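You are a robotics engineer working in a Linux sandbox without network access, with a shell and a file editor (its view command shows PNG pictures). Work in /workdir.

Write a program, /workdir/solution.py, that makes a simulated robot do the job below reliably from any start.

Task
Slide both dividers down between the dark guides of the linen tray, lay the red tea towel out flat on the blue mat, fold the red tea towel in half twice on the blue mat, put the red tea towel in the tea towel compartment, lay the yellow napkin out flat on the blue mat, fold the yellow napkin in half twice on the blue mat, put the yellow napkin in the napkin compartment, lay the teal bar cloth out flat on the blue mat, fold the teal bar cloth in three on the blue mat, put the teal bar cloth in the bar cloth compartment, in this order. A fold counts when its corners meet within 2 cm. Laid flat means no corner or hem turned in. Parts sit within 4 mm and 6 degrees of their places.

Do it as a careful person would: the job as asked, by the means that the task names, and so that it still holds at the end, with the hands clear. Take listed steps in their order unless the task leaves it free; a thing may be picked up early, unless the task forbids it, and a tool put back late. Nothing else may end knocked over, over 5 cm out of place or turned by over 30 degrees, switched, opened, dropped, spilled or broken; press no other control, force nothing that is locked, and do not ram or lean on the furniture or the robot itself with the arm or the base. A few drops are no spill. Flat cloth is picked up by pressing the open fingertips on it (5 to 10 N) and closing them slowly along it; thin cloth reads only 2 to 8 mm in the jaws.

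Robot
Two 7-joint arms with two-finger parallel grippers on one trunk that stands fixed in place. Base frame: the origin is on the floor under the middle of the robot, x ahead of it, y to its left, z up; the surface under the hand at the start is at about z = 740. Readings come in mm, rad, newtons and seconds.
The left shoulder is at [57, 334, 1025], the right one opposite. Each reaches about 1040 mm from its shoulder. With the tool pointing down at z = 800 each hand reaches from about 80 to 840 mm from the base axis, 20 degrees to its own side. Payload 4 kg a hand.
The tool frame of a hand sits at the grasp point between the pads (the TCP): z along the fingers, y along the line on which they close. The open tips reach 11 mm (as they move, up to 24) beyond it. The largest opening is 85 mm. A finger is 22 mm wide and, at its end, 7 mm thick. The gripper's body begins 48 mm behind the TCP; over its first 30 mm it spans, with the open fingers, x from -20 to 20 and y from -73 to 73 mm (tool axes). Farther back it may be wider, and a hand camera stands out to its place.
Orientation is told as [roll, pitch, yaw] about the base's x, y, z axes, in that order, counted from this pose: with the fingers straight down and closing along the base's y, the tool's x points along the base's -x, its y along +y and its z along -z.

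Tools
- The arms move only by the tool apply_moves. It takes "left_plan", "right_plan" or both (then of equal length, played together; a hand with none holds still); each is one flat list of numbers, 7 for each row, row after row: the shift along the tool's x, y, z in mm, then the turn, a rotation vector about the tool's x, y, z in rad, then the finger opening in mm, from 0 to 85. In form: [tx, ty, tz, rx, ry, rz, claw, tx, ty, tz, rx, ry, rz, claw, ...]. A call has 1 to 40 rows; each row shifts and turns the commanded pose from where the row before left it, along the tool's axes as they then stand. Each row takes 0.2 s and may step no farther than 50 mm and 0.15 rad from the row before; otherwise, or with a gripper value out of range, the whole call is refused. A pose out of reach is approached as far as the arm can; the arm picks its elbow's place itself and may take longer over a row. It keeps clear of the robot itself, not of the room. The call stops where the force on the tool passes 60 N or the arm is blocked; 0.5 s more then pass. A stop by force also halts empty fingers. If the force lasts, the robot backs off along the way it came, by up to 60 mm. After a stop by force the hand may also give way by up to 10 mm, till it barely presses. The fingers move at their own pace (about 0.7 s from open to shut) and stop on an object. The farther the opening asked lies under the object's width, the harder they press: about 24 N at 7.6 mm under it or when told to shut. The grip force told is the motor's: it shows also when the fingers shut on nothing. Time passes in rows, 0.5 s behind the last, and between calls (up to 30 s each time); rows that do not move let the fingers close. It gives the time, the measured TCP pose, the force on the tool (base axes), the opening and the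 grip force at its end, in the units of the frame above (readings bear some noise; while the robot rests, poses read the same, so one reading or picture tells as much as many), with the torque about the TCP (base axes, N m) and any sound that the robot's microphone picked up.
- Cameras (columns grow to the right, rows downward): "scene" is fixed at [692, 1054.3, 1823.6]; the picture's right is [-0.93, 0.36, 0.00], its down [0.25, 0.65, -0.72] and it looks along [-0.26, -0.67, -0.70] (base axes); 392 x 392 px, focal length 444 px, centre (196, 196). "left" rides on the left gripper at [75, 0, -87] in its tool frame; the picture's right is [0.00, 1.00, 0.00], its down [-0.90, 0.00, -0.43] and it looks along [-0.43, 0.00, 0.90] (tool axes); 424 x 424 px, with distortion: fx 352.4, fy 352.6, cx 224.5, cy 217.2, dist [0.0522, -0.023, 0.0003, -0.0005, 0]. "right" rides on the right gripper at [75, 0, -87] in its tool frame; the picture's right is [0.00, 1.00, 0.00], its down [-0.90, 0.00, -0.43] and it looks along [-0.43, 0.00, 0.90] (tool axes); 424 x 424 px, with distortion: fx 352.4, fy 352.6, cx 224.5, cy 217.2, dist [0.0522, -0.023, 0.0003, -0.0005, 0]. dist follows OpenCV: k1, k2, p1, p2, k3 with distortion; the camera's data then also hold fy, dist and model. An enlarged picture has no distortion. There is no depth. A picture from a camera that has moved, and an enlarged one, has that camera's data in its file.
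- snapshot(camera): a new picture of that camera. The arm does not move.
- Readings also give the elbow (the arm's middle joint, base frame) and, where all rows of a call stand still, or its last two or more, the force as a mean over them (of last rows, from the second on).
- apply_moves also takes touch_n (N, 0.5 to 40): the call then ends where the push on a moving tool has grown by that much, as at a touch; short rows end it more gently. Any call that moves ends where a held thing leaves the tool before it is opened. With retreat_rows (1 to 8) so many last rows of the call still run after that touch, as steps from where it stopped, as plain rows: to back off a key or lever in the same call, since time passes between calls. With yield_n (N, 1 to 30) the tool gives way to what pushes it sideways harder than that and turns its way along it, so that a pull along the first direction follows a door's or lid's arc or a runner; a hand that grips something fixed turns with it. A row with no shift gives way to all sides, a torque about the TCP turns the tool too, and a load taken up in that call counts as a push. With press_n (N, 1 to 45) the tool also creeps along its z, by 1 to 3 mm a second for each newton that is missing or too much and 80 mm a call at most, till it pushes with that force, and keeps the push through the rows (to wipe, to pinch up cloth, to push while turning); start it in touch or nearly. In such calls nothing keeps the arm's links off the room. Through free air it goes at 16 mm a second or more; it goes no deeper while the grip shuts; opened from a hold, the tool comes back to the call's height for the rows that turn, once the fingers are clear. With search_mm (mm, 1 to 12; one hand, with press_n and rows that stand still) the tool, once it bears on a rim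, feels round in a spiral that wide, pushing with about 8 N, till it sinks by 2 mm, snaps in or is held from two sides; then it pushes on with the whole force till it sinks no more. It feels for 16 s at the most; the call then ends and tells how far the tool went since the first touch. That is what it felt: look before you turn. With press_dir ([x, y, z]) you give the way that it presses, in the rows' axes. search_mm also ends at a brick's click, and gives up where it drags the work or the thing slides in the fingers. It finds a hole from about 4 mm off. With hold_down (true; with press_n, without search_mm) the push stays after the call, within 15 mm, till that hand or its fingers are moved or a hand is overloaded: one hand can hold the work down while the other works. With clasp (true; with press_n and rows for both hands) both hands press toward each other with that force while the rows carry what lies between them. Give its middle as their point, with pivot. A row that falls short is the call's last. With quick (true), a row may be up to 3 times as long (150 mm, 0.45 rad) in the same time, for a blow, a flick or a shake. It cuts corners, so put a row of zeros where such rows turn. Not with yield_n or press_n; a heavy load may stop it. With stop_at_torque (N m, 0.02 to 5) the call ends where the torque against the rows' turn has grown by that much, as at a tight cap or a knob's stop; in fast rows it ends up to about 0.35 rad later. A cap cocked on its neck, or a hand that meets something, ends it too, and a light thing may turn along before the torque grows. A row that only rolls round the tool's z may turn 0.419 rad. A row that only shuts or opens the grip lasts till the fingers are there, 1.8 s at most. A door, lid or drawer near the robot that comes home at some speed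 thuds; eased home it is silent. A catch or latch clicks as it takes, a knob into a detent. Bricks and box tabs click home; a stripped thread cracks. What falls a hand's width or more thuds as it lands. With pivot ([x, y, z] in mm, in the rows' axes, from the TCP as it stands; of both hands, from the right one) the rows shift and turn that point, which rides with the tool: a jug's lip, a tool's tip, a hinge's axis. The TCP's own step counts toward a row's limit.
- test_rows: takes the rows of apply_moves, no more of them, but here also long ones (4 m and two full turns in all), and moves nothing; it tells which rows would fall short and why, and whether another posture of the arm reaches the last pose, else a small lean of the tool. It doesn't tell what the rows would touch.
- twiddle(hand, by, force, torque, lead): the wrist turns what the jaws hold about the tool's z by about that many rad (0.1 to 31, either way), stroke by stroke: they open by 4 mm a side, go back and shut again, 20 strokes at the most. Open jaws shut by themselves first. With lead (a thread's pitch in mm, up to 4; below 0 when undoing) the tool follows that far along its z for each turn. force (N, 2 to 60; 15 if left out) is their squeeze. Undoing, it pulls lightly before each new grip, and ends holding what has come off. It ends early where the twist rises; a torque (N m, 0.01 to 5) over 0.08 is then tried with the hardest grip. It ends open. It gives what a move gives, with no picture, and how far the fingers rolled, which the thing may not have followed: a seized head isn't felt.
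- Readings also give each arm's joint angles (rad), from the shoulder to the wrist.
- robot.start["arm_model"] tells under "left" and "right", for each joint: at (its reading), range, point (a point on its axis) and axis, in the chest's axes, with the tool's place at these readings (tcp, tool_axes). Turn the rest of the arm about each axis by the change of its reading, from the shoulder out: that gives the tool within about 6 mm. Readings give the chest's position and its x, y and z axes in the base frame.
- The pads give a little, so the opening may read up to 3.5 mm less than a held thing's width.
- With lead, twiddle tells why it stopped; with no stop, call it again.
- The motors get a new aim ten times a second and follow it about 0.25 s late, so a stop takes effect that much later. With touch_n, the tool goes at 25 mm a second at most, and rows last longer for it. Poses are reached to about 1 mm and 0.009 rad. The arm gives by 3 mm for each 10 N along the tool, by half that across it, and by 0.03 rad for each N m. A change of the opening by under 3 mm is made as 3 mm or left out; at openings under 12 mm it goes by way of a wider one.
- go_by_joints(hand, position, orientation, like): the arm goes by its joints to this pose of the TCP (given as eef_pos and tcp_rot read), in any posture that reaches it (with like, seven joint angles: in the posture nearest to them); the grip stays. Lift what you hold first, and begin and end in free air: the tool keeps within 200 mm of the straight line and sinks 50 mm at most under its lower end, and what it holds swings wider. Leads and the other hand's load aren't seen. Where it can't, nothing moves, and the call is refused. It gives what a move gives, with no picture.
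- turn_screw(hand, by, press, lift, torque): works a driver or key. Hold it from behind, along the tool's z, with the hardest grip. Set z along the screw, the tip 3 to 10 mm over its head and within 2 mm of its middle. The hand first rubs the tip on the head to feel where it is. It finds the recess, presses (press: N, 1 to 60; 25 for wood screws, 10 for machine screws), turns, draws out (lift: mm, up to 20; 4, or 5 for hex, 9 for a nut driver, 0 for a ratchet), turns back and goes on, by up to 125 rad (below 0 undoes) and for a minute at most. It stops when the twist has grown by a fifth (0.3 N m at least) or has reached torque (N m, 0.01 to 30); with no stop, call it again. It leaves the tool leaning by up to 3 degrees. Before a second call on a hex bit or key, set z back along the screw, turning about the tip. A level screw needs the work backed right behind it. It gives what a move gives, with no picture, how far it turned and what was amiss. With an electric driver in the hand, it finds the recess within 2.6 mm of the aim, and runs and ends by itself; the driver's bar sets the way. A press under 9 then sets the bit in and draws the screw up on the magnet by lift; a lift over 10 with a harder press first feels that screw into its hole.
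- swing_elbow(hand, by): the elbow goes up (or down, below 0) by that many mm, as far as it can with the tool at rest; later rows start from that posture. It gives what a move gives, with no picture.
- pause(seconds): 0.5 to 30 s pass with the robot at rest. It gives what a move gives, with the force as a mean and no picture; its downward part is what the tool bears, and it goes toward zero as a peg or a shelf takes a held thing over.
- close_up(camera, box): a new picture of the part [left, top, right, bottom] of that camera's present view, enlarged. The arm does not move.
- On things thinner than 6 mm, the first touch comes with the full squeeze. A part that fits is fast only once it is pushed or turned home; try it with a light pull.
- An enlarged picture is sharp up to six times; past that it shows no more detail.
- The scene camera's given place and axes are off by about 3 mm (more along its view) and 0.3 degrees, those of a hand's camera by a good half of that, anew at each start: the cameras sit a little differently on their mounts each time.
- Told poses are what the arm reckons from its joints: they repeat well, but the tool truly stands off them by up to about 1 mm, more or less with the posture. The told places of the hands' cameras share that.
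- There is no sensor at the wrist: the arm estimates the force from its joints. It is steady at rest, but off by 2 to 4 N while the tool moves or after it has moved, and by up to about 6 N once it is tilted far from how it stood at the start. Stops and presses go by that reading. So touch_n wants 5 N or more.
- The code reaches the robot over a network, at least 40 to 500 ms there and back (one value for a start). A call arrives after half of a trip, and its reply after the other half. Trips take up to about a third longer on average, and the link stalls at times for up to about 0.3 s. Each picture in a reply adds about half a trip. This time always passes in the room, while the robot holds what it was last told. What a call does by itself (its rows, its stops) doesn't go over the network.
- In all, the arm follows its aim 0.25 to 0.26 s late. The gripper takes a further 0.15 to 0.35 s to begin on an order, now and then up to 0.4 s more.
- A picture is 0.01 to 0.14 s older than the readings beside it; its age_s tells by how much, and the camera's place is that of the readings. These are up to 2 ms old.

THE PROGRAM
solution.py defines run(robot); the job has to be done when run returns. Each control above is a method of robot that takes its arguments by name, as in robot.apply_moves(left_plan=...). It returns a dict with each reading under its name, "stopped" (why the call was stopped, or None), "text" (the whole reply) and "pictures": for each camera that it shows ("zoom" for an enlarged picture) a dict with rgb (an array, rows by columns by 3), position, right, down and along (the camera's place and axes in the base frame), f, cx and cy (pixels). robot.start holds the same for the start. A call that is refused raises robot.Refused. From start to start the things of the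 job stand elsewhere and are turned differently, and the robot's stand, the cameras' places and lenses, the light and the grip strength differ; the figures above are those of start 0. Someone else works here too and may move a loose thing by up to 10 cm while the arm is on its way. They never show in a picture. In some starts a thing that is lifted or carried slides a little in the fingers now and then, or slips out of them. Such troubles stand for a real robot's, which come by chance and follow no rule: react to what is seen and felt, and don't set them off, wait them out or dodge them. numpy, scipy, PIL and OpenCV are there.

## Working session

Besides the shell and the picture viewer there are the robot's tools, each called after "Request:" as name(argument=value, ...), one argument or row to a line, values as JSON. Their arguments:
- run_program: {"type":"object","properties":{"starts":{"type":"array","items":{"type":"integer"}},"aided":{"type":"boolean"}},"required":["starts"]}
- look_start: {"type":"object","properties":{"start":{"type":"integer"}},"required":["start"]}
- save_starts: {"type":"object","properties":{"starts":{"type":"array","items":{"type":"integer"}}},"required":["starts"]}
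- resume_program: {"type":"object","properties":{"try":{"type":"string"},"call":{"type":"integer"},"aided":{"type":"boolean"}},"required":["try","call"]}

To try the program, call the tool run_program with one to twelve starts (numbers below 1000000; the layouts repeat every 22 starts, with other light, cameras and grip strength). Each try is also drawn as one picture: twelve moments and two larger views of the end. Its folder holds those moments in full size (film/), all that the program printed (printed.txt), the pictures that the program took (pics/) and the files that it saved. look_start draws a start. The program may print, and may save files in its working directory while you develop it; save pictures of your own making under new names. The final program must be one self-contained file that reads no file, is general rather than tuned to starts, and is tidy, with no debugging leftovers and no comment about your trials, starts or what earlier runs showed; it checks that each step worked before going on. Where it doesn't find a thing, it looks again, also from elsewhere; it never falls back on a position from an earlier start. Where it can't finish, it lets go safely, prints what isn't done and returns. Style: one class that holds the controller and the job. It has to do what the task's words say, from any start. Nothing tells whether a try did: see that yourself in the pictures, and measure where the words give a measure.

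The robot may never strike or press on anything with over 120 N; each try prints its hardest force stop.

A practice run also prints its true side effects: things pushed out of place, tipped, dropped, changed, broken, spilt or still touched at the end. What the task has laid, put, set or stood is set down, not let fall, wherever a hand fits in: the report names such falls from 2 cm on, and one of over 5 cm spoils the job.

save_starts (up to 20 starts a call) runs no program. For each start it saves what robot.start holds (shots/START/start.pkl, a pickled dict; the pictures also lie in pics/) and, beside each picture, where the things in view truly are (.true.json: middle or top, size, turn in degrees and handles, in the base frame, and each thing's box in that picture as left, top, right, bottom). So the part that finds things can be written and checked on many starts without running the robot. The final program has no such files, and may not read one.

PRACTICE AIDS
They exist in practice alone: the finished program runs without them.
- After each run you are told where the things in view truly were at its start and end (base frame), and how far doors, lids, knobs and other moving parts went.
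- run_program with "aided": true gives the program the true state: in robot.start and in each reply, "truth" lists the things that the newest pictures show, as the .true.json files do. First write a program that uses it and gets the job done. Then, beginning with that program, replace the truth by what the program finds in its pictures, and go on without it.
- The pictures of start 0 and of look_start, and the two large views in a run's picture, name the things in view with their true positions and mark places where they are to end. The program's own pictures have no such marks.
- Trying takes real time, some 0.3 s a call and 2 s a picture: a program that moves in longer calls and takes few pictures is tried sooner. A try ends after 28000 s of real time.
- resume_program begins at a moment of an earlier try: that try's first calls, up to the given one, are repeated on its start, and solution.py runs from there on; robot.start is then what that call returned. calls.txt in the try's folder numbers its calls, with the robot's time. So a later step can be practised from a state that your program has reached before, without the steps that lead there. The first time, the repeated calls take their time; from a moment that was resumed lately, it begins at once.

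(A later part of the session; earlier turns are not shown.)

View /workdir/dev/v.png

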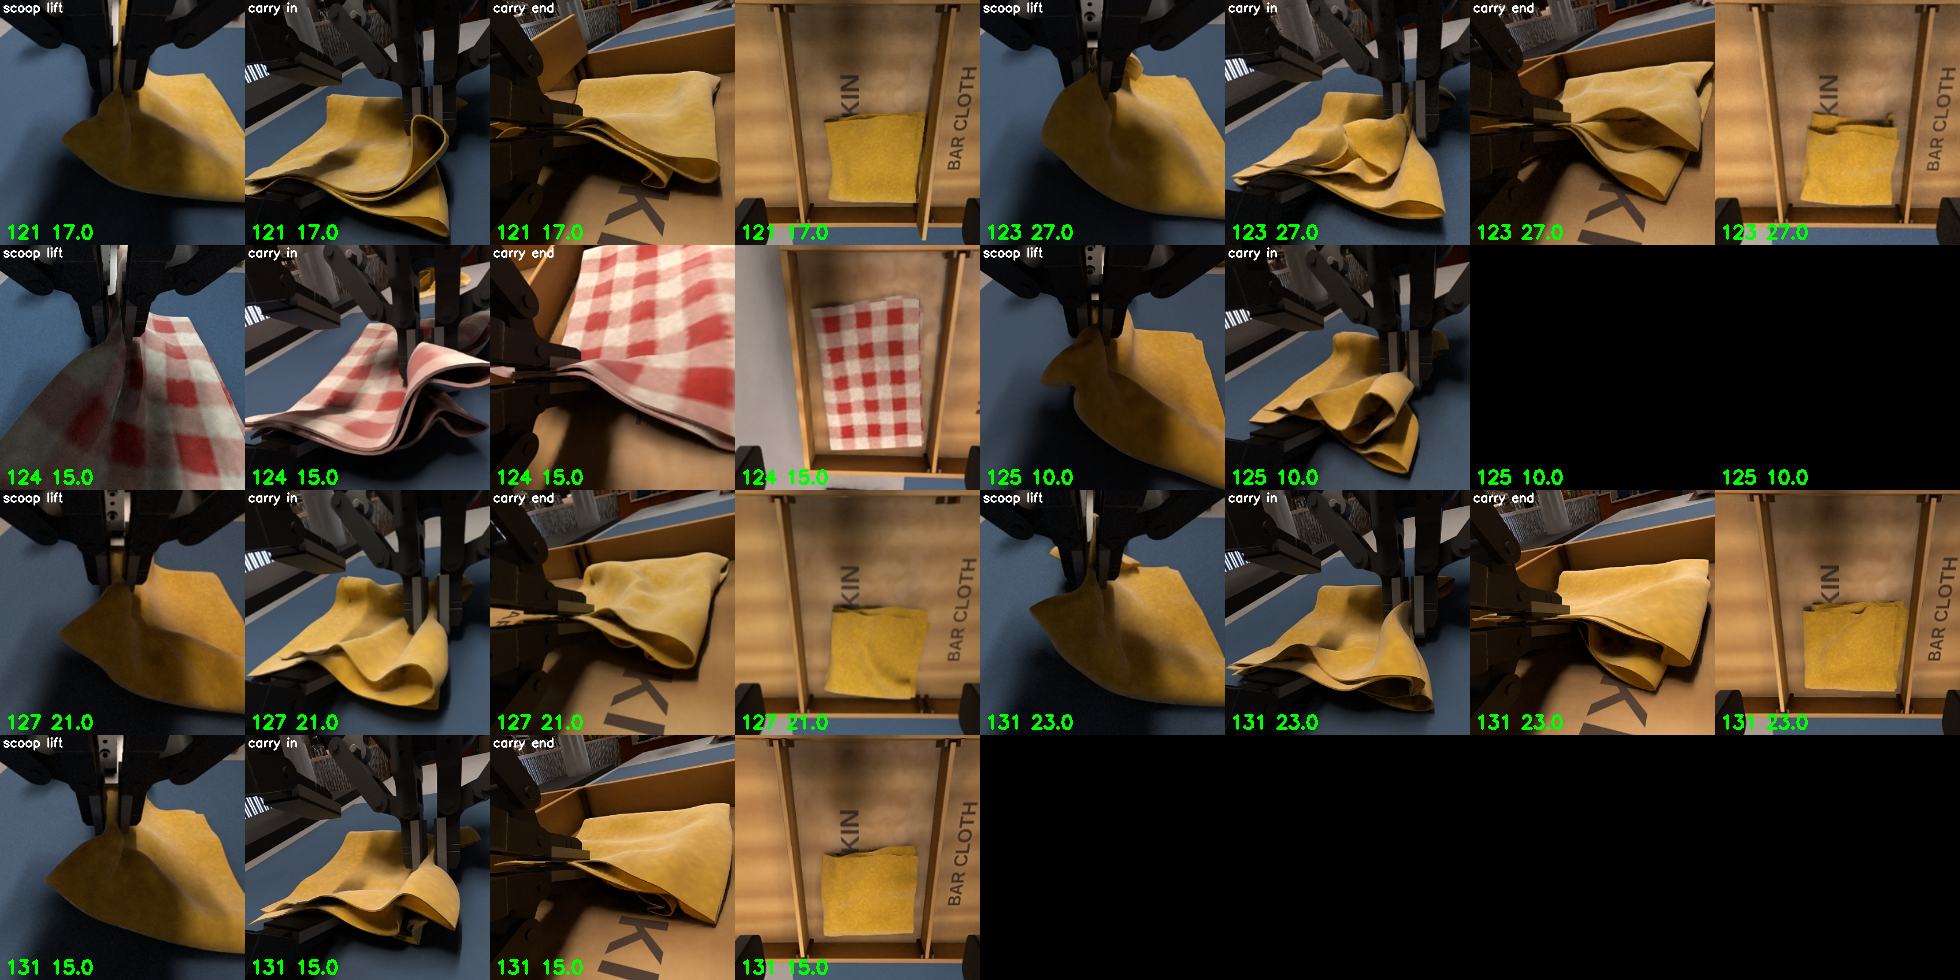

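```bash
cd /workdir/dev; cat > layers.py <<'EOF'
import sys, re, glob, ast, numpy as np
for f in sorted(sum([glob.glob(f'/workdir/runs/{g}/log.txt') for g in sys.argv[1].split(',')], [])):
    order = None; line = ''
    for l in list(open(f)) + ['RES stage x 0 (1, 0, [[0,0,0],[0,0,0],[0,0,0],[0,0,0]])']:
        m = re.search(r'RES (stage (\w+) (\w+)|put (\w+)) .*?(\([\d.]+, [\d.]+, \[\[.*?\]\]\))', l)
        if not m or 'teal' in l: continue
        op, top, P = ast.literal_eval(m[5]); P = np.array(P, float)
        if op > .7 or op < .21:
            if line.count('|') > 0: print(line)
            order = None; line = ''
            if m[3] == '0' and m[2] != 'x':
                far, left = P[:, 0] > P[:, 0].mean(), P[:, 1] > P[:, 1].mean()
                order = [np.flatnonzero((far == a) & (left == b))[0] for a, b in ((1, 0), (0, 0), (0, 1), (1, 1))]; Q = P[order]
                a = Q[0] - Q[1] + Q[3] - Q[2]; b = Q[2] - Q[1] + Q[3] - Q[0]
                line = f"{f.split('/')[-2][-3:]} {m[2][0]} shear {np.degrees(np.arcsin(a[:2] @ b[:2] / np.linalg.norm(a[:2]) / np.linalg.norm(b[:2]))):4.1f} "
            continue
        if order is None: continue
        Q = P[order][:, :2]; fmt = lambda v: '(%3d,%3d)' % tuple(v)
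        if op > .4: line += f'| top-bottom R {fmt(Q[1] - Q[0])} L {fmt(Q[2] - Q[3])} '
        else: line += ('| TRAY ' if m[4] else '| mat ') + ' '.join(fmt(q - Q[0]) for q in Q[1:]) + ' %2d ' % np.linalg.norm(Q[:, None] - Q, axis=2).max()
EOF
python3 layers.py '063_*,074_*'
```

```text
104 r shear  0.7 | top-bottom R ( -4, -5) L ( -1,  0) | mat ( -3, -5) (-11, 17) (-14, 19) 26 | mat ( -3, -5) (-10, 17) (-13, 19) 26 | TRAY ( -1, -2) ( -1, 30) ( -1, 36) 38 | mat (-54, 33) (-74, 85) ( 28,-155) 260 
108 r shear  0.7 | top-bottom R (-15, -7) L ( -1, -4) | mat (-14, -8) (-23,  7) (-41, 16) 44 | mat (-14, -7) (-23,  8) (-41, 17) 44 | TRAY (-35,-15) (-39,  7) (-46, 14) 48 
109 y shear -0.8 | top-bottom R (  0, -2) L (  1,  7) | mat (  0, -2) (  5, -7) ( -4,  7) 16 | mat ( -1, -1) ( 25,-15) ( 24,  2) 29 | mat ( -2, -1) ( 27,-25) ( 47,-19) 52 
110 r shear -1.0 | top-bottom R (-10,  6) L ( -3,  5) | mat (-10,  4) (-13,  0) (-11,  9) 14 | mat (-10,  5) ( -6,  4) (-23, 34) 41 | mat (-10,  5) ( -6,  3) (-23, 33) 40 | mat (-10,  5) ( -6,  3) (-22, 33) 39 
112 r shear -0.7 | top-bottom R (  8,  0) L ( -1,  2) | mat (  7, -1) (  8, -2) ( -5,  8) 16 | mat (  7, -1) (  7, -1) ( -6,  9) 16 | TRAY (  9,  1) ( 15,  2) ( 13, 15) 19 
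113 y shear -1.9 | top-bottom R ( 15,  1) L ( -9,  1) | mat ( 12,  1) (  3, -2) (  6,  4) 12 | TRAY (  3, 16) ( -5, 16) ( -3, 20) 20 | mat (-218,-34) (-15,-102) ( 43,-44) 261 
115 y shear -2.1 | top-bottom R ( -1,  4) L ( -2,  9) | mat (  0,  3) (  5, -8) (  5,  2) 12 | mat ( -2,  5) ( 26,-19) ( 26,-10) 36 | mat ( -2,  4) ( 29,-18) ( 24, -9) 38 | mat ( -2,  5) ( 20,-30) ( 19,-19) 41 
117 y shear  1.8 | top-bottom R ( -4,-10) L ( -5, -7) | mat ( -2,-10) ( -6, -2) ( -6, -5) 10 | TRAY (-51,-30) (-49,-33) (-37,-47) 59 | mat (-51,-30) (-49,-33) (-37,-47) 59 
117 y shear  0.8 | top-bottom R (  1, -7) L (  0, -2) | mat (  1, -6) (  4, -6) ( -3, -1)  8 | TRAY (  6, -9) (  9, -8) (  3,  0) 12 
118 r shear  1.0 | top-bottom R (-27, -9) L ( -7, -1) | mat (-27,-11) (-34,  4) (-48, 18) 51 | mat (-27,-12) (-33, 12) (-60, 38) 71 | mat (-27,-12) (-34, 13) (-61, 38) 71 | TRAY ( -9, -3) (-10, 31) (-29,195) 199 
119 y shear -1.2 | top-bottom R (-11, -6) L (-21,  3) | mat (-11, -5) ( -9, -5) (  9,  1) 20 | TRAY (  0,-22) (  1,-23) ( 27,-18) 32 
120 r shear  0.6 | top-bottom R ( -2, -6) L ( -2, -1) | mat ( -1, -5) ( -2,  1) (-25, 17) 32 
120 r shear  0.4 | top-bottom R ( -3, -5) L ( -7, -2) | mat ( -3, -5) ( -2, -4) ( -8,  0)  8 
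121 y shear  4.5 | top-bottom R ( -5, -6) L ( -2, -9) | mat ( -3, -7) ( -5,  6) ( -6,  5) 13 | TRAY (  4,-13) (  6, -4) ( 16, -7) 17 
122 r shear  0.1 | top-bottom R (-56, -1) L (-57,  4) 
123 y shear -1.7 | top-bottom R ( -1,  3) L ( -4, 10) | mat ( -1,  3) (  7, -3) ( -2, 10) 15 | TRAY ( -1, 17) ( -1, 10) ( -5, 27) 27 
124 r shear  0.5 | top-bottom R ( -4, -5) L ( -2,  1) | mat ( -4, -5) ( -2,-11) ( -2, -8) 11 | mat ( -4, -5) ( -1,-11) ( -2, -7) 11 | TRAY (  5, -8) (  8,-13) (  7, -7) 15 
124 y shear  1.3 | top-bottom R ( -2,  4) L ( 27, 11) 
125 y shear -0.9 | top-bottom R ( -3,  2) L ( -1,  6) | mat ( -2,  2) (  2, -8) ( -2,  1) 10 | mat ( -3,  3) ( -1, -7) (  3,  1) 10 
125 y shear -0.8 | top-bottom R (  0,-10) L (-21, -8) 
127 y shear -1.0 | top-bottom R ( -3,  4) L ( -5,  7) | mat ( -1,  4) (  0, -8) ( -1,  3) 12 | TRAY (  5,-10) (  6,-20) ( 18, -6) 20 
129 y shear  0.3 | top-bottom R (-42,-26) L ( -9, 10) | mat (-38,-31) (-34,-11) (-93,145) 184 
129 y shear  1.0 | top-bottom R ( -8, -5) L ( -5, -1) | mat ( -7, -4) (-11,  6) (-20, 14) 24 
130 r shear -0.5 | top-bottom R ( -3,  0) L ( -3,  1) | mat ( -3,  0) ( -7,174) (-27, 35) 174 
131 y shear  1.4 | top-bottom R ( -1, -6) L ( -7, -8) | mat ( -1, -5) (  3, -9) ( -9, -5) 12 | TRAY (  9, -9) ( 21, -9) ( 16, -3) 22 
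131 y shear -1.3 | top-bottom R ( -2,  3) L ( -2,  5) | mat ( -2,  3) (  1, -8) ( -3,  3) 11 | TRAY (  0,  1) (  2, -4) ( -5,  9) 14 
```

```bash
cd /workdir/dev; cat > layers2.py <<'EOF'
import sys, re, glob, ast, numpy as np
for f in sorted(sum([glob.glob(f'/workdir/runs/{g}/log.txt') for g in sys.argv[1].split(',')], [])):
    order = None; on = False
    for l in open(f):
        m = re.search(r'(RES stage \w+ (\w+)|RES put|RES ends|PK \d+ (\w+ \w+)) .*?(\([\d.]+, [\d.]+, \[\[.*?\]\]\))', l)
        if not m or 'teal' in l: continue
        op, top, P = ast.literal_eval(m[4]); P = np.array(P, float)
        if m[2] == '0':
            far, left = P[:, 0] > P[:, 0].mean(), P[:, 1] > P[:, 1].mean()
            order = [np.flatnonzero((far == a) & (left == b))[0] for a, b in ((1, 0), (0, 0), (0, 1), (1, 1))]
        if m[2] == sys.argv[2]:
            on = True; base = P[order].copy(); print(f.split('/')[-2][-3:], l.split()[-28:][0][:0], 'red' if ' red ' in l else 'yellow')
            if sys.argv[2] == '2': base[:] = base[0]
        if on:
            print('   %-18s' % (m[3] or m[1][4:]), ' '.join('(%3d,%4d,%3d)' % (*(q - b)[:2], q[2] - 742) for q, b in zip(P[order], base)))
            if m[2] not in (None, sys.argv[2]) or 'put' in m[1]: on = False
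EOF
python3 layers2.py '074_*' 2
```

```text
121  yellow
   stage yellow 2     (  0,   0,  1) ( -3,  -7,  1) ( -5,   6,  3) ( -6,   5,  4)
   scoop lift         (-13,  -6,  1) (-16, -13,  1) (-19,  -1,  3) ( -7,  -5,  3)
   carry in           (-21,   2,  8) (-19,  -9, 11) (-21,   4, 14) ( -8,   0, 20)
   carry end          ( 28,-331, 22) ( 31,-342, 27) ( 32,-329, 37) ( 46,-329, 47)
   put                ( 25,-333,  9) ( 29,-346,  7) ( 31,-337, 11) ( 41,-340, 11)
123  yellow
   stage yellow 2     (  0,   0,  1) ( -1,   3,  2) (  7,  -3,  3) ( -2,  10,  3)
   scoop lift         (-10,  -1,  1) (-11,   2,  2) (  0,  -5,  2) ( -8,  10,  3)
   carry in           (-23,  10,  3) (-21,  12,  4) ( -9,   4, 15) (-13,  20, 10)
   carry end          ( 56,-343,  7) ( 70,-328,  7) ( 46,-328, 34) ( 42,-313, 25)
   put                ( 49,-344,  9) ( 48,-327, 11) ( 48,-334, 35) ( 44,-317, 34)
124  red
   stage red 2        (  0,   0,  1) ( -4,  -5,  3) ( -2, -11,  5) ( -2,  -8,  7)
124  red
   stage red 2        (  0,   0,  1) ( -4,  -5,  3) ( -1, -11,  5) ( -2,  -7,  7)
   scoop lift         (  2,  -7,  1) ( -2, -12,  3) (  0, -19,  4) (  0, -15,  6)
   carry in           (  0,  -6,  9) (  3, -11, 16) (  5, -15, 27) (  4, -11, 29)
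   carry end          (226,-399, 39) (228,-395, 50) (231,-400, 58) (232,-393, 58)
   put                (223,-414,  7) (228,-422,  9) (231,-427, 11) (230,-421, 13)
125  yellow
   stage yellow 2     (  0,   0,  1) ( -2,   2,  1) (  2,  -8,  1) ( -2,   1,  4)
   scoop lift         (-20,  15,  1) (-21,  17,  1) (-15,   6,  1) (-12,  17,  5)
   carry in           (-23,  23,  1) (-25,  25,  1) (-22,  15,  1) (-18,  26,  5)
   stage yellow none  (-23,  22,  1) (-26,  25,  1) (-24,  15,  1) (-20,  23,  5)
127  yellow
   stage yellow 2     (  0,   0,  1) ( -1,   4,  2) (  0,  -8,  1) ( -1,   3,  5)
   scoop lift         (-16,   2,  1) (-16,   4,  2) (-15,  -8,  1) ( -7,   9,  5)
   carry in           (-26,   9,  1) (-25,  11,  3) (-24,  -2,  4) (-13,  18,  8)
   carry end          ( 23,-314,  7) ( 30,-323, 12) ( 28,-333, 19) ( 40,-309, 27)
   put                ( 22,-314,  7) ( 27,-324,  8) ( 28,-334,  7) ( 40,-320, 11)
131  yellow
   stage yellow 2     (  0,   0,  1) ( -1,  -5,  2) (  3,  -9,  5) ( -9,  -5,  2)
   scoop lift         (-12,  -1,  1) (-12,  -5,  2) ( -3, -12,  4) (-11,  -7,  3)
   carry in           (-24,   6,  2) (-20,  -1,  8) (-11,  -5, 20) (-16,  -1, 16)
   carry end          ( 40,-340,  9) ( 49,-346, 14) ( 46,-341, 38) ( 40,-337, 35)
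   put                ( 28,-343,  7) ( 37,-352,  7) ( 49,-352, 12) ( 44,-346, 12)
131  yellow
   stage yellow 2     (  0,   0,  1) ( -2,   3,  2) (  1,  -8,  1) ( -3,   3,  6)
   scoop lift         ( -4,   2,  1) ( -6,   4,  1) ( -3,  -9,  1) ( -8,   3,  5)
   carry in           (-13,   6,  1) (-13,   8,  6) ( -9,  -5, 13) (-15,   9, 12)
   carry end          ( 44,-335, 18) ( 38,-321, 25) ( 42,-335, 34) ( 37,-322, 29)
   put                ( 46,-343,  7) ( 46,-342,  8) ( 48,-347,  8) ( 41,-334, 13)
```

```bash
cd /workdir; ls dev; wc -l dev/p*.py; cat dev/build.sh; cat dev/p1_head.py
```

```text
__pycache__
air.py
air_res.sh
base.py
build.sh
corners.py
count.txt
dbg.py
fake.py
fallen.py
feat.py
fit_true.py
job.py
job_063b.py
job_v1.py
joints.py
layers.py
layers2.py
old_p5.txt
p1_head.py
p1_old.txt
p2_core.py
p2_old.txt
p3_061.txt
p3_062.txt
p3_063.txt
p3_tray.py
p4_055.txt
p4_056.txt
p4_060.txt
p4_061.txt
p4_062.txt
p4_063.txt
p4_cloth.py
p4_old.txt
p5_056.txt
p5_060.txt
p5_061.txt
p5_062.txt
p5_063.txt
p5_fold.py
p6_062.txt
p6_063.txt
p6_flow.py
peeks.py
puts.py
puts2.py
puts3.py
rep.sh
res.sh
rows.py
scenes0.png
scenes1.png
sheet.py
show.py
stages.py
sum.sh
sum2.sh
t1.py
t2.py
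t3.py
t4.py
t5.py
t6.py
t7.py
t8.py
teal.py
times.py
v.png
v2.png
variant.txt
views.py
vis.py
   406 dev/p1_head.py
   300 dev/p2_core.py
   306 dev/p3_tray.py
   418 dev/p4_cloth.py
   184 dev/p5_fold.py
   127 dev/p6_flow.py
    13 dev/peeks.py
    22 dev/puts.py
    26 dev/puts2.py
    12 dev/puts3.py
  1814 total
#!/bin/bash
cd /workdir/dev && cat p[0-9]_*.py > job.py && python3 -c "import job"
"""Fit the dividers into the linen tray, then spread, fold and put away three cloths.

Lengths are in mm and angles in rad, in the base frame.  A pose is the vector
[x, y, z, yaw, lean_x, lean_y]: the place of the shut fingertips, the turn about the vertical
(not wrapped, as the wrist cannot pass its stop) and the way in which the wrist leans over.
"""
import itertools

import cv2
import numpy as np
from scipy import ndimage, optimize
from scipy.spatial.transform import Rotation

HANDS = ("left", "right")
SIDE = {"left": 1, "right": -1}
OTHER = {"left": "right", "right": "left"}
SHOULDER = {"left": np.array([58., 334., 1025.]), "right": np.array([58., -334., 1025.])}
UPPER_ARM, FOREARM, HAND = 421.0, 314.0, 334.0
REACH = (270.0, 715.0)      # shoulder to wrist, with a margin
TIP = 24.5                  # shut fingertips beyond the TCP
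CAMERA = np.array([75., 0., -87. - TIP])    # from the fingertips, along the tool's axes
DOWN = np.diag([-1., 1., -1.])
AHEAD, LEFTWARD = np.eye(2)
OUTWARD = 1.5 * np.pi       # yaw (times SIDE) with the camera on the hand's own side
# Balls that cover a hand: x, y, z from the fingertips along the tool's axes, and the radius.
HAND_BALLS = np.array([[0, 24, -10, 14], [0, -24, -10, 14], [0, 36, -50, 20], [0, -36, -50, 20], [0, 40, -85, 28],
                       [0, -40, -85, 28], [0, 0, -120, 55], [62, 0, -130, 35], [40, 20, -190, 38], [40, -20, -190, 38],
                       [0, 0, -190, 52], [0, 0, -255, 50], [0, 0, -HAND, 55]], float)
# Places on the fingers, opened by 38 mm, that must pass a hanging corner freely.
JAWS = np.array([(x, way * y, z) for way in (1, -1) for x in (-11, 3) for y, z in ((19, 0), (26, 0), (19, -18), (19, -36), (36, -50))], float)
ARM_RADII = np.r_[HAND_BALLS[:, 3], [55.] * 4]

MAT_SIZE = np.array([360., 480.])
MAT_TINT = np.array([-0.27, 0.245])
TRAY = np.array([493., 296., 48.])
INSIDE = np.array([477., 280.])
DIVIDER = np.array([277., 6., 40.])
SLOTS = (60.5, -120.5)      # along the tray, from its middle
INSET = 37.0                # from a folded cloth's open side to where its end is held
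CLOTHS = {
    "red": dict(name="red tea towel", size=(412., 273.), thickness=2., leaves=4, compartment=(63.5, 238.5)),
    "yellow": dict(name="yellow napkin", size=(275., 275.), thickness=2., leaves=4, compartment=(-117.5, 57.5)),
    "teal": dict(name="teal bar cloth", size=(247., 247.), thickness=5., leaves=3, compartment=(-238.5, -123.5)),
}


class Stuck(Exception):
    """A step could not be done."""


# ---------------------------------------------------------------------- geometry

def unit(v):
    v = np.asarray(v, float)
    return v / max(np.linalg.norm(v), 1e-9)


def cross(a, b):
    return a[..., 0] * b[..., 1] - a[..., 1] * b[..., 0]


def normal(v):
    return np.array([-v[1], v[0]])


def heading(angle):
    return np.array([np.cos(angle), np.sin(angle)])


def bearing(v):
    return np.arctan2(v[1], v[0])


def wrapped(angle, period=2 * np.pi):
    return (angle + period / 2) % period - period / 2


def depth_in(polygon, point):
    """How far a point lies inside a polygon; below zero outside it."""
    return cv2.pointPolygonTest(polygon.astype(np.float32), tuple(map(float, point)), True)


def pose_at(xy, z, yaw, lean=(0., 0.)):
    return np.array([xy[0], xy[1], z, yaw, lean[0], lean[1]], float)


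def spun(vectors, angle):
    """Vectors turned about the vertical."""
    return Rotation.from_rotvec([0, 0, angle]).apply(vectors)


def tilted(pose, angle):
    """A pose turned about the y axis through its fingertips, with its top forward."""
    turn = Rotation.from_rotvec([0, angle, 0]) * Rotation.from_rotvec([-pose[5], pose[4], 0])
    up, (_, _, z, w) = turn.apply([0, 0, 1]), turn.as_quat()
    return pose_at(pose, pose[2], pose[3] + 2 * np.arctan(z / w), unit(up[:2]) * np.arccos(min(up[2], 1)))


def at_height(pose, z):
    return pose_at(pose, z, pose[3], pose[4:])


def shifted(pose, by):
    return pose + np.r_[by, np.zeros(6 - len(by))]


def axes_of(pose):
    c, s = np.cos(pose[3]), np.sin(pose[3])
    return cv2.Rodrigues(np.array([-pose[5], pose[4], 0.]))[0] @ np.array([[-c, -s, 0], [-s, c, 0], [0, 0, -1.]])


def wrist_of(hand, pose):
    """The wrist's place as seen from the shoulder."""
    return pose[:3] - HAND * axes_of(pose)[:, 2] - SHOULDER[hand]


def wrist_room(hand, pose):
    """How far the hand may still turn before the last joint meets its stop."""
    turn = SIDE[hand] * (pose[3] - bearing(wrist_of(hand, pose)))
    return min(turn, 2 * np.pi - turn)


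def yaws_across(hand, xy, across):
    """The yaws at which a hand's fingers close along a direction, the one with most room first."""
    middle = bearing(np.asarray(xy) - SHOULDER[hand][:2]) + SIDE[hand] * np.pi
    best = middle + wrapped(bearing(across) - np.pi / 2 - middle, np.pi)
    return best, best - np.copysign(np.pi, best - middle)


def arm_of(hand, pose):
    """The middles of the balls that cover an arm, and by how many mm the pose overtaxes it."""
    axes = axes_of(pose)
    balls = pose[:3] + HAND_BALLS[:, :3] @ axes.T
    span = np.linalg.norm(balls[-1] - SHOULDER[hand])
    toward = (balls[-1] - SHOULDER[hand]) / span
    along = min((span ** 2 + UPPER_ARM ** 2 - FOREARM ** 2) / (2 * span), UPPER_ARM)
    elbow = SHOULDER[hand] + along * toward + np.sqrt(UPPER_ARM ** 2 - along ** 2) * unit([0, 0, 1] - toward[2] * toward)
    bend = np.arccos(np.clip(unit(balls[-1] - elbow) @ axes[:, 2], -1, 1))
    forearm = balls[-1] + np.outer([0.25, 0.5, 0.75, 1], elbow - balls[-1])
    return np.vstack([balls, forearm]), [REACH[0] - span, span - REACH[1], 200 * (bend - 1.92)]


def gap_between(first, second):
    return (np.linalg.norm(first[:, None] - second, axis=2) - ARM_RADII[:, None] - ARM_RADII).min()


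def faults(poses, gap=12.0):
    """By how many mm poses are out of reach, or bring the two arms too close together."""
    arms = [arm_of(hand, pose) for hand, pose in poses.items()]
    excess = [value for _, strains in arms for value in strains]
    if len(arms) == 2:
        excess.append(gap - gap_between(arms[0][0], arms[1][0]))
    return np.maximum(excess, 0)


def tip_rise(opening):
    """How far the fingertips draw back as they open."""
    return 57 * (1 - np.sqrt(1 - (opening / 114 - 0.1) ** 2))


def eased(poses, rocking=1.0):
    """The poses, leaning as little as frees them of faults, and the cost of it (inf if nothing does).

    `rocking` weighs a lean that lifts one fingertip above the other."""
    def leaning(x):
        return {hand: pose + np.r_[0, 0, 0, 0, a * heading(pose[3]) + b / rocking * normal(heading(pose[3]))]
                for (hand, pose), (a, b) in zip(poses.items(), x.reshape(-1, 2))}

    x = np.zeros(2 * len(poses))
    if faults(poses).max() > 0:
        x = optimize.least_squares(lambda x: np.r_[x, faults(leaning(x)) / 2], x, max_nfev=25, xtol=1e-3, ftol=1e-3).x
    leant = leaning(x)
    room = min(wrist_room(hand, pose) for hand, pose in leant.items())
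    if faults(leant).max() > 4 or room < 0.05 or np.abs(x).max() > (0.42 if rocking > 10 else 0.9):
        return leant, np.inf
    return leant, x @ x + max(0, 0.4 - room)


def eased_way(stations):
    """Ease each (poses, rocking) of a way; gives the poses and the summed cost."""
    way, total = [], 0.0
    for poses, rocking in stations:
        poses, cost = eased(poses, rocking)
        way.append(poses)
        total += cost * (4 if rocking > 10 else 1)
        if total == np.inf:
            break
    return way, total


def best_way(drafts, tries=4):
    """Of drafts (stations, price), the eased way that costs least, and its cost."""
    rough = [price + sum(faults(poses).sum() for poses, _ in stations[::2] + stations[-1:]) / 400 for stations, price in drafts]
    best = None, np.inf
    for index in np.argsort(rough):
        stations, price = drafts[index]
        if tries and price < best[1] - 0.05 and min(wrist_room(h, p) for poses, _ in stations for h, p in poses.items()) > 0:
            way, cost = eased_way(stations)
            best = min(best, (way, cost + price), key=lambda option: option[1])
            tries -= 1
    return best


# ---------------------------------------------------------------------- pictures

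def project(pic, points):
    """Pixels of points in the base frame."""
    d = np.asarray(points, float) - pic["position"]
    depth = np.maximum(d @ pic["along"], 1.0)
    x, y = d @ pic["right"] / depth, d @ pic["down"] / depth
    if "dist" in pic:
        k1, k2, p1, p2, k3 = pic["dist"]
        r2 = np.minimum(x * x + y * y, 1.5)
        gain = 1 + r2 * (k1 + r2 * (k2 + r2 * k3))
        x, y = x * gain + 2 * p1 * x * y + p2 * (r2 + 2 * x * x), y * gain + p1 * (r2 + 2 * y * y) + 2 * p2 * x * y
    return np.stack([pic["cx"] + pic["f"] * x, pic["cy"] + pic.get("fy", pic["f"]) * y], -1)


def sample(pic, xy, z):
    """Tint and brightness at a 2-D array of places on a level, and where these are in view."""
    pixels = project(pic, np.dstack([xy, np.broadcast_to(z, xy.shape[:2])])).astype(np.float32) - 0.5
    seen = cv2.remap(pic["clear"], pixels, None, cv2.INTER_NEAREST) > 0
    return cv2.remap(pic["tint"], pixels, None, cv2.INTER_LINEAR), seen


def grid(middle, half, step=1.0):
    spans = [m + np.arange(-h, h, step) for m, h in zip(middle, np.broadcast_to(half, 2))]
    return np.dstack(np.meshgrid(*spans, indexing="ij"))


def tint_of(rgb):
    """Log red/green and log blue/green, counted from the table's grey, and log brightness."""
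    level = np.log(cv2.GaussianBlur(rgb.astype(np.float32), (0, 0), 0.7) + 4)
    tint = level[..., [0, 2]] - level[..., 1:2]
    lit = tint[level[..., 1] > np.log(35)]
    grey = np.array([0.07, -0.06])
    for spread in (0.13, 0.06, 0.04):
        near = np.concatenate([t[np.abs(t - grey).max(1) < spread] for t in (lit, lit - MAT_TINT)])
        if len(near) > 500:
            grey = np.median(near, 0)
    return np.dstack([tint - grey, level[..., 1]]).astype(np.float32)


def colour_masks(tint, colour):
    """Where a colour may be, and where it surely is."""
    red, blue = tint[..., 0], tint[..., 1]
    if colour == "blue":
        near = np.abs(tint[..., :2] - MAT_TINT).max(-1)
        return near < 0.12, near < 0.05
    if colour == "bamboo":
        maybe = (blue < -0.22) & (red < -0.85 * blue) & (red > -0.33 * blue)
        return maybe, maybe & (blue > -0.7)
    if colour == "teal":
        return (red < -0.2) & (blue < 0.02 - 0.25 * red) & (blue > -0.2), (red < -0.45) & (np.abs(blue) < 0.15)
    if colour == "yellow":
        return (blue < -0.2) & (red > 0.02) & (red < -0.75 * blue), (blue < -0.8) & (red < -0.4 * blue) & (red > 0)
    maybe = (blue > -0.16 - 0.15 * red) & (blue < -0.045 + 0.35 * np.maximum(red - 0.03, 0)) & (red > -0.02)
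    return maybe, (red > 0.6) & (blue > -0.25)


def unlike_bamboo(tint, colour, sure):
    """Where the pale parts of a cloth may be, if it lies on bamboo."""
    red, blue, light = np.moveaxis(tint, 2, 0)
    if colour == "red":
        return (blue > -0.17) & (light > np.median(light[sure]) - 0.3)
    return (blue < -0.58) & (red < -0.4 * blue) if colour == "yellow" else red < -0.13


def distance_to(mask):
    return cv2.distanceTransform((~mask).astype(np.uint8), cv2.DIST_L2, 5)


def main_part(mask, votes):
    """The joined part of a mask that holds most of the votes, with its holes filled."""
    labels, count = ndimage.label(mask)
    return ndimage.binary_fill_holes(labels == 1 + np.bincount(labels[votes], minlength=count + 2)[1:].argmax())


def patch_of(pic, colour, places, z):
    """The main patch of a colour on a grid of places (None without one), and the grid's seen part."""
    tint, seen = sample(pic, places, z)
    maybe, sure = colour_masks(tint, colour)
    step = np.linalg.norm(places[1, 0] - places[0, 0])
    kernel = np.ones((3, 3), np.uint8)
    sure &= seen
    maybe &= seen & (distance_to(sure) * step < 24)
    maybe = cv2.morphologyEx(cv2.morphologyEx(maybe.astype(np.uint8), cv2.MORPH_OPEN, kernel), cv2.MORPH_CLOSE, kernel)
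    patch = main_part(maybe, sure)
    return (patch if (patch & sure).sum() * step ** 2 > 300 else None), seen


def outline_of(mask, places):
    """A patch's outline, anticlockwise, at steps of 1 mm."""
    contour = max(cv2.findContours(mask.astype(np.uint8), cv2.RETR_EXTERNAL, cv2.CHAIN_APPROX_NONE)[0], key=len)[:, 0]
    points = ndimage.gaussian_filter1d(places[contour[:, 1], contour[:, 0]], 1.0, axis=0, mode="wrap")
    if cross(points, np.roll(points, -1, 0)).sum() < 0:
        points = points[::-1]
    points = np.vstack([points, points[:1]])
    run = np.r_[0, np.cumsum(np.linalg.norm(np.diff(points, axis=0), axis=1))]
    steps = np.arange(0, run[-1], 1.0)
    return np.c_[np.interp(steps, run, points[:, 0]), np.interp(steps, run, points[:, 1])]


def lifted(pic, xy, z, height):
    """The place at another height on the line of sight to a place."""
    eye = pic["position"]
    return eye[:2] + (xy - eye[:2]) * (eye[2] - height) / (eye[2] - z)


def quad_of(outline):
    """The four corners, anticlockwise, of the straight-sided figure that fits an outline, and the worst misfit."""
    quad = cv2.boxPoints(cv2.minAreaRect(outline.astype(np.float32))).astype(float)
    if cross(quad[1] - quad[0], quad[2] - quad[1]) < 0:
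        quad = quad[::-1]
    for _ in range(2):
        sides = np.roll(quad, -1, 0) - quad
        off = np.array([cross(unit(side), outline - start) for start, side in zip(quad, sides)])
        lines = []
        for k in range(4):
            points = outline[np.abs(off).argmin(0) == k]
            if len(points) < 10:
                return quad, np.inf
            lines.append(cv2.fitLine(points.astype(np.float32), cv2.DIST_L1, 0, 0.01, 0.01).ravel().astype(float))
        quad = np.array([a[2:] + a[:2] * cross(b[2:] - a[2:], b[:2]) / cross(a[:2], b[:2])
                         for a, b in zip(np.roll(lines, 1, 0), lines)])
    return quad, np.abs(off).min(0).max()


def excess_of(outline, size):
    """By how much the sides of the rectangle round an outline differ from a size."""
    return np.abs(np.sort(cv2.minAreaRect(outline.astype(np.float32))[1]) - np.sort(size)).max()


def meeting_point(eyes, sights):
    """The place nearest to lines of sight, and by how much the worst of them misses it."""
    across = [np.eye(3) - np.outer(unit(sight), unit(sight)) for sight in sights]
    point = np.linalg.solve(np.sum(across, 0), np.sum([a @ eye for a, eye in zip(across, eyes)], 0))
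    return point, max(np.linalg.norm(a @ (point - eye)) for a, eye in zip(across, eyes))


def hems_at(tip, eyes, sights):
    """The directions of a hanging corner's two hems that best fit its edges in the views, and the misfit."""
    turns = np.array(list(itertools.product(np.arange(0, np.pi, 0.08), np.arange(-0.7, 0.71, 0.14), np.arange(-0.7, 0.71, 0.1))))
    hems = Rotation.from_euler("ZXY", turns).as_matrix() @ np.array([[1, -1], [0, 0], [1, 1]]) / np.sqrt(2)
    misfit = 0.05 * (turns[:, 1:] ** 2).sum(1)
    for eye, sight in zip(eyes, sights):
        right = unit(np.cross(tip - eye, [0, 0, 1]))
        up = np.cross(right, unit(tip - eye))
        edges = np.array([unit(edge) - unit(sight[0]) for edge in sight[1:]])
        misfit += ((np.sort(np.arctan2(right @ hems, up @ hems)) - np.sort(np.arctan2(edges @ right, edges @ up))) ** 2).sum(1)
    return hems[misfit.argmin()].T, misfit.min()


# A box is the vector [x, y, z, yaw, pitch, roll].  A view is a camera's place, a level, and the
# points on that level behind the outline of what the camera sees of bamboo.

def box_axes(box):
    return Rotation.from_euler("ZYX", box[3:]).as_matrix()


def box_corners(box, size):
    return box[:3] + np.array(list(itertools.product((-0.5, 0.5), repeat=3))) * size @ box_axes(box).T


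def footprint(box, size):
    return cv2.convexHull(box_corners(box, size)[:, :2].astype(np.float32))[:, 0].astype(float)


def off_box(views, box, size):
    """How far each point of the views lies outside a box's outline."""
    corners, distances = box_corners(box, size), []
    for eye, z, points in views:
        shadow = eye[:2] + (corners[:, :2] - eye[:2]) * (eye[2] - z) / (eye[2] - corners[:, 2:])
        hull = shadow[cv2.convexHull(shadow.astype(np.float32), returnPoints=False)[:, 0]]
        out = -normal((np.roll(hull, -1, 0) - hull).T)
        out /= np.linalg.norm(out, axis=0)
        distances.append((points @ out - (hull * out.T).sum(1)).max(1))
    return np.concatenate(distances)


def fit_box(views, box, size, free, scales):
    """The box that fits the views best when its `free` entries may change, with ever less regard for strays."""
    box, units = box.copy(), np.array([1, 1, 1, 0.007, 0.007, 0.05])[free]

    def misfit(x):
        trial = box.copy()
        trial[free] += x * units
        return np.r_[off_box(views, trial, size), 0.05 * x]

    for scale in scales:
        box[free] += units * optimize.least_squares(misfit, np.zeros(len(free)), loss="arctan", f_scale=scale, max_nfev=15, ftol=1e-4).x
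    return box


def view_of(pic, mask, seen, places, z):
    contours = cv2.findContours(mask.astype(np.uint8), cv2.RETR_EXTERNAL, cv2.CHAIN_APPROX_NONE)[0]
    columns, rows = np.vstack([np.zeros((0, 1, 2), int), *contours])[::3, 0].T
    inside = ndimage.binary_erosion(seen, iterations=4)[rows, columns]
    return pic["position"], z, places[rows[inside], columns[inside]]


def without(views, dropped):
    parts = np.split(dropped, np.cumsum([len(points) for _, _, points in views])[:-1])
    return [(eye, z, points[~part]) for (eye, z, points), part in zip(views, parts)]
```

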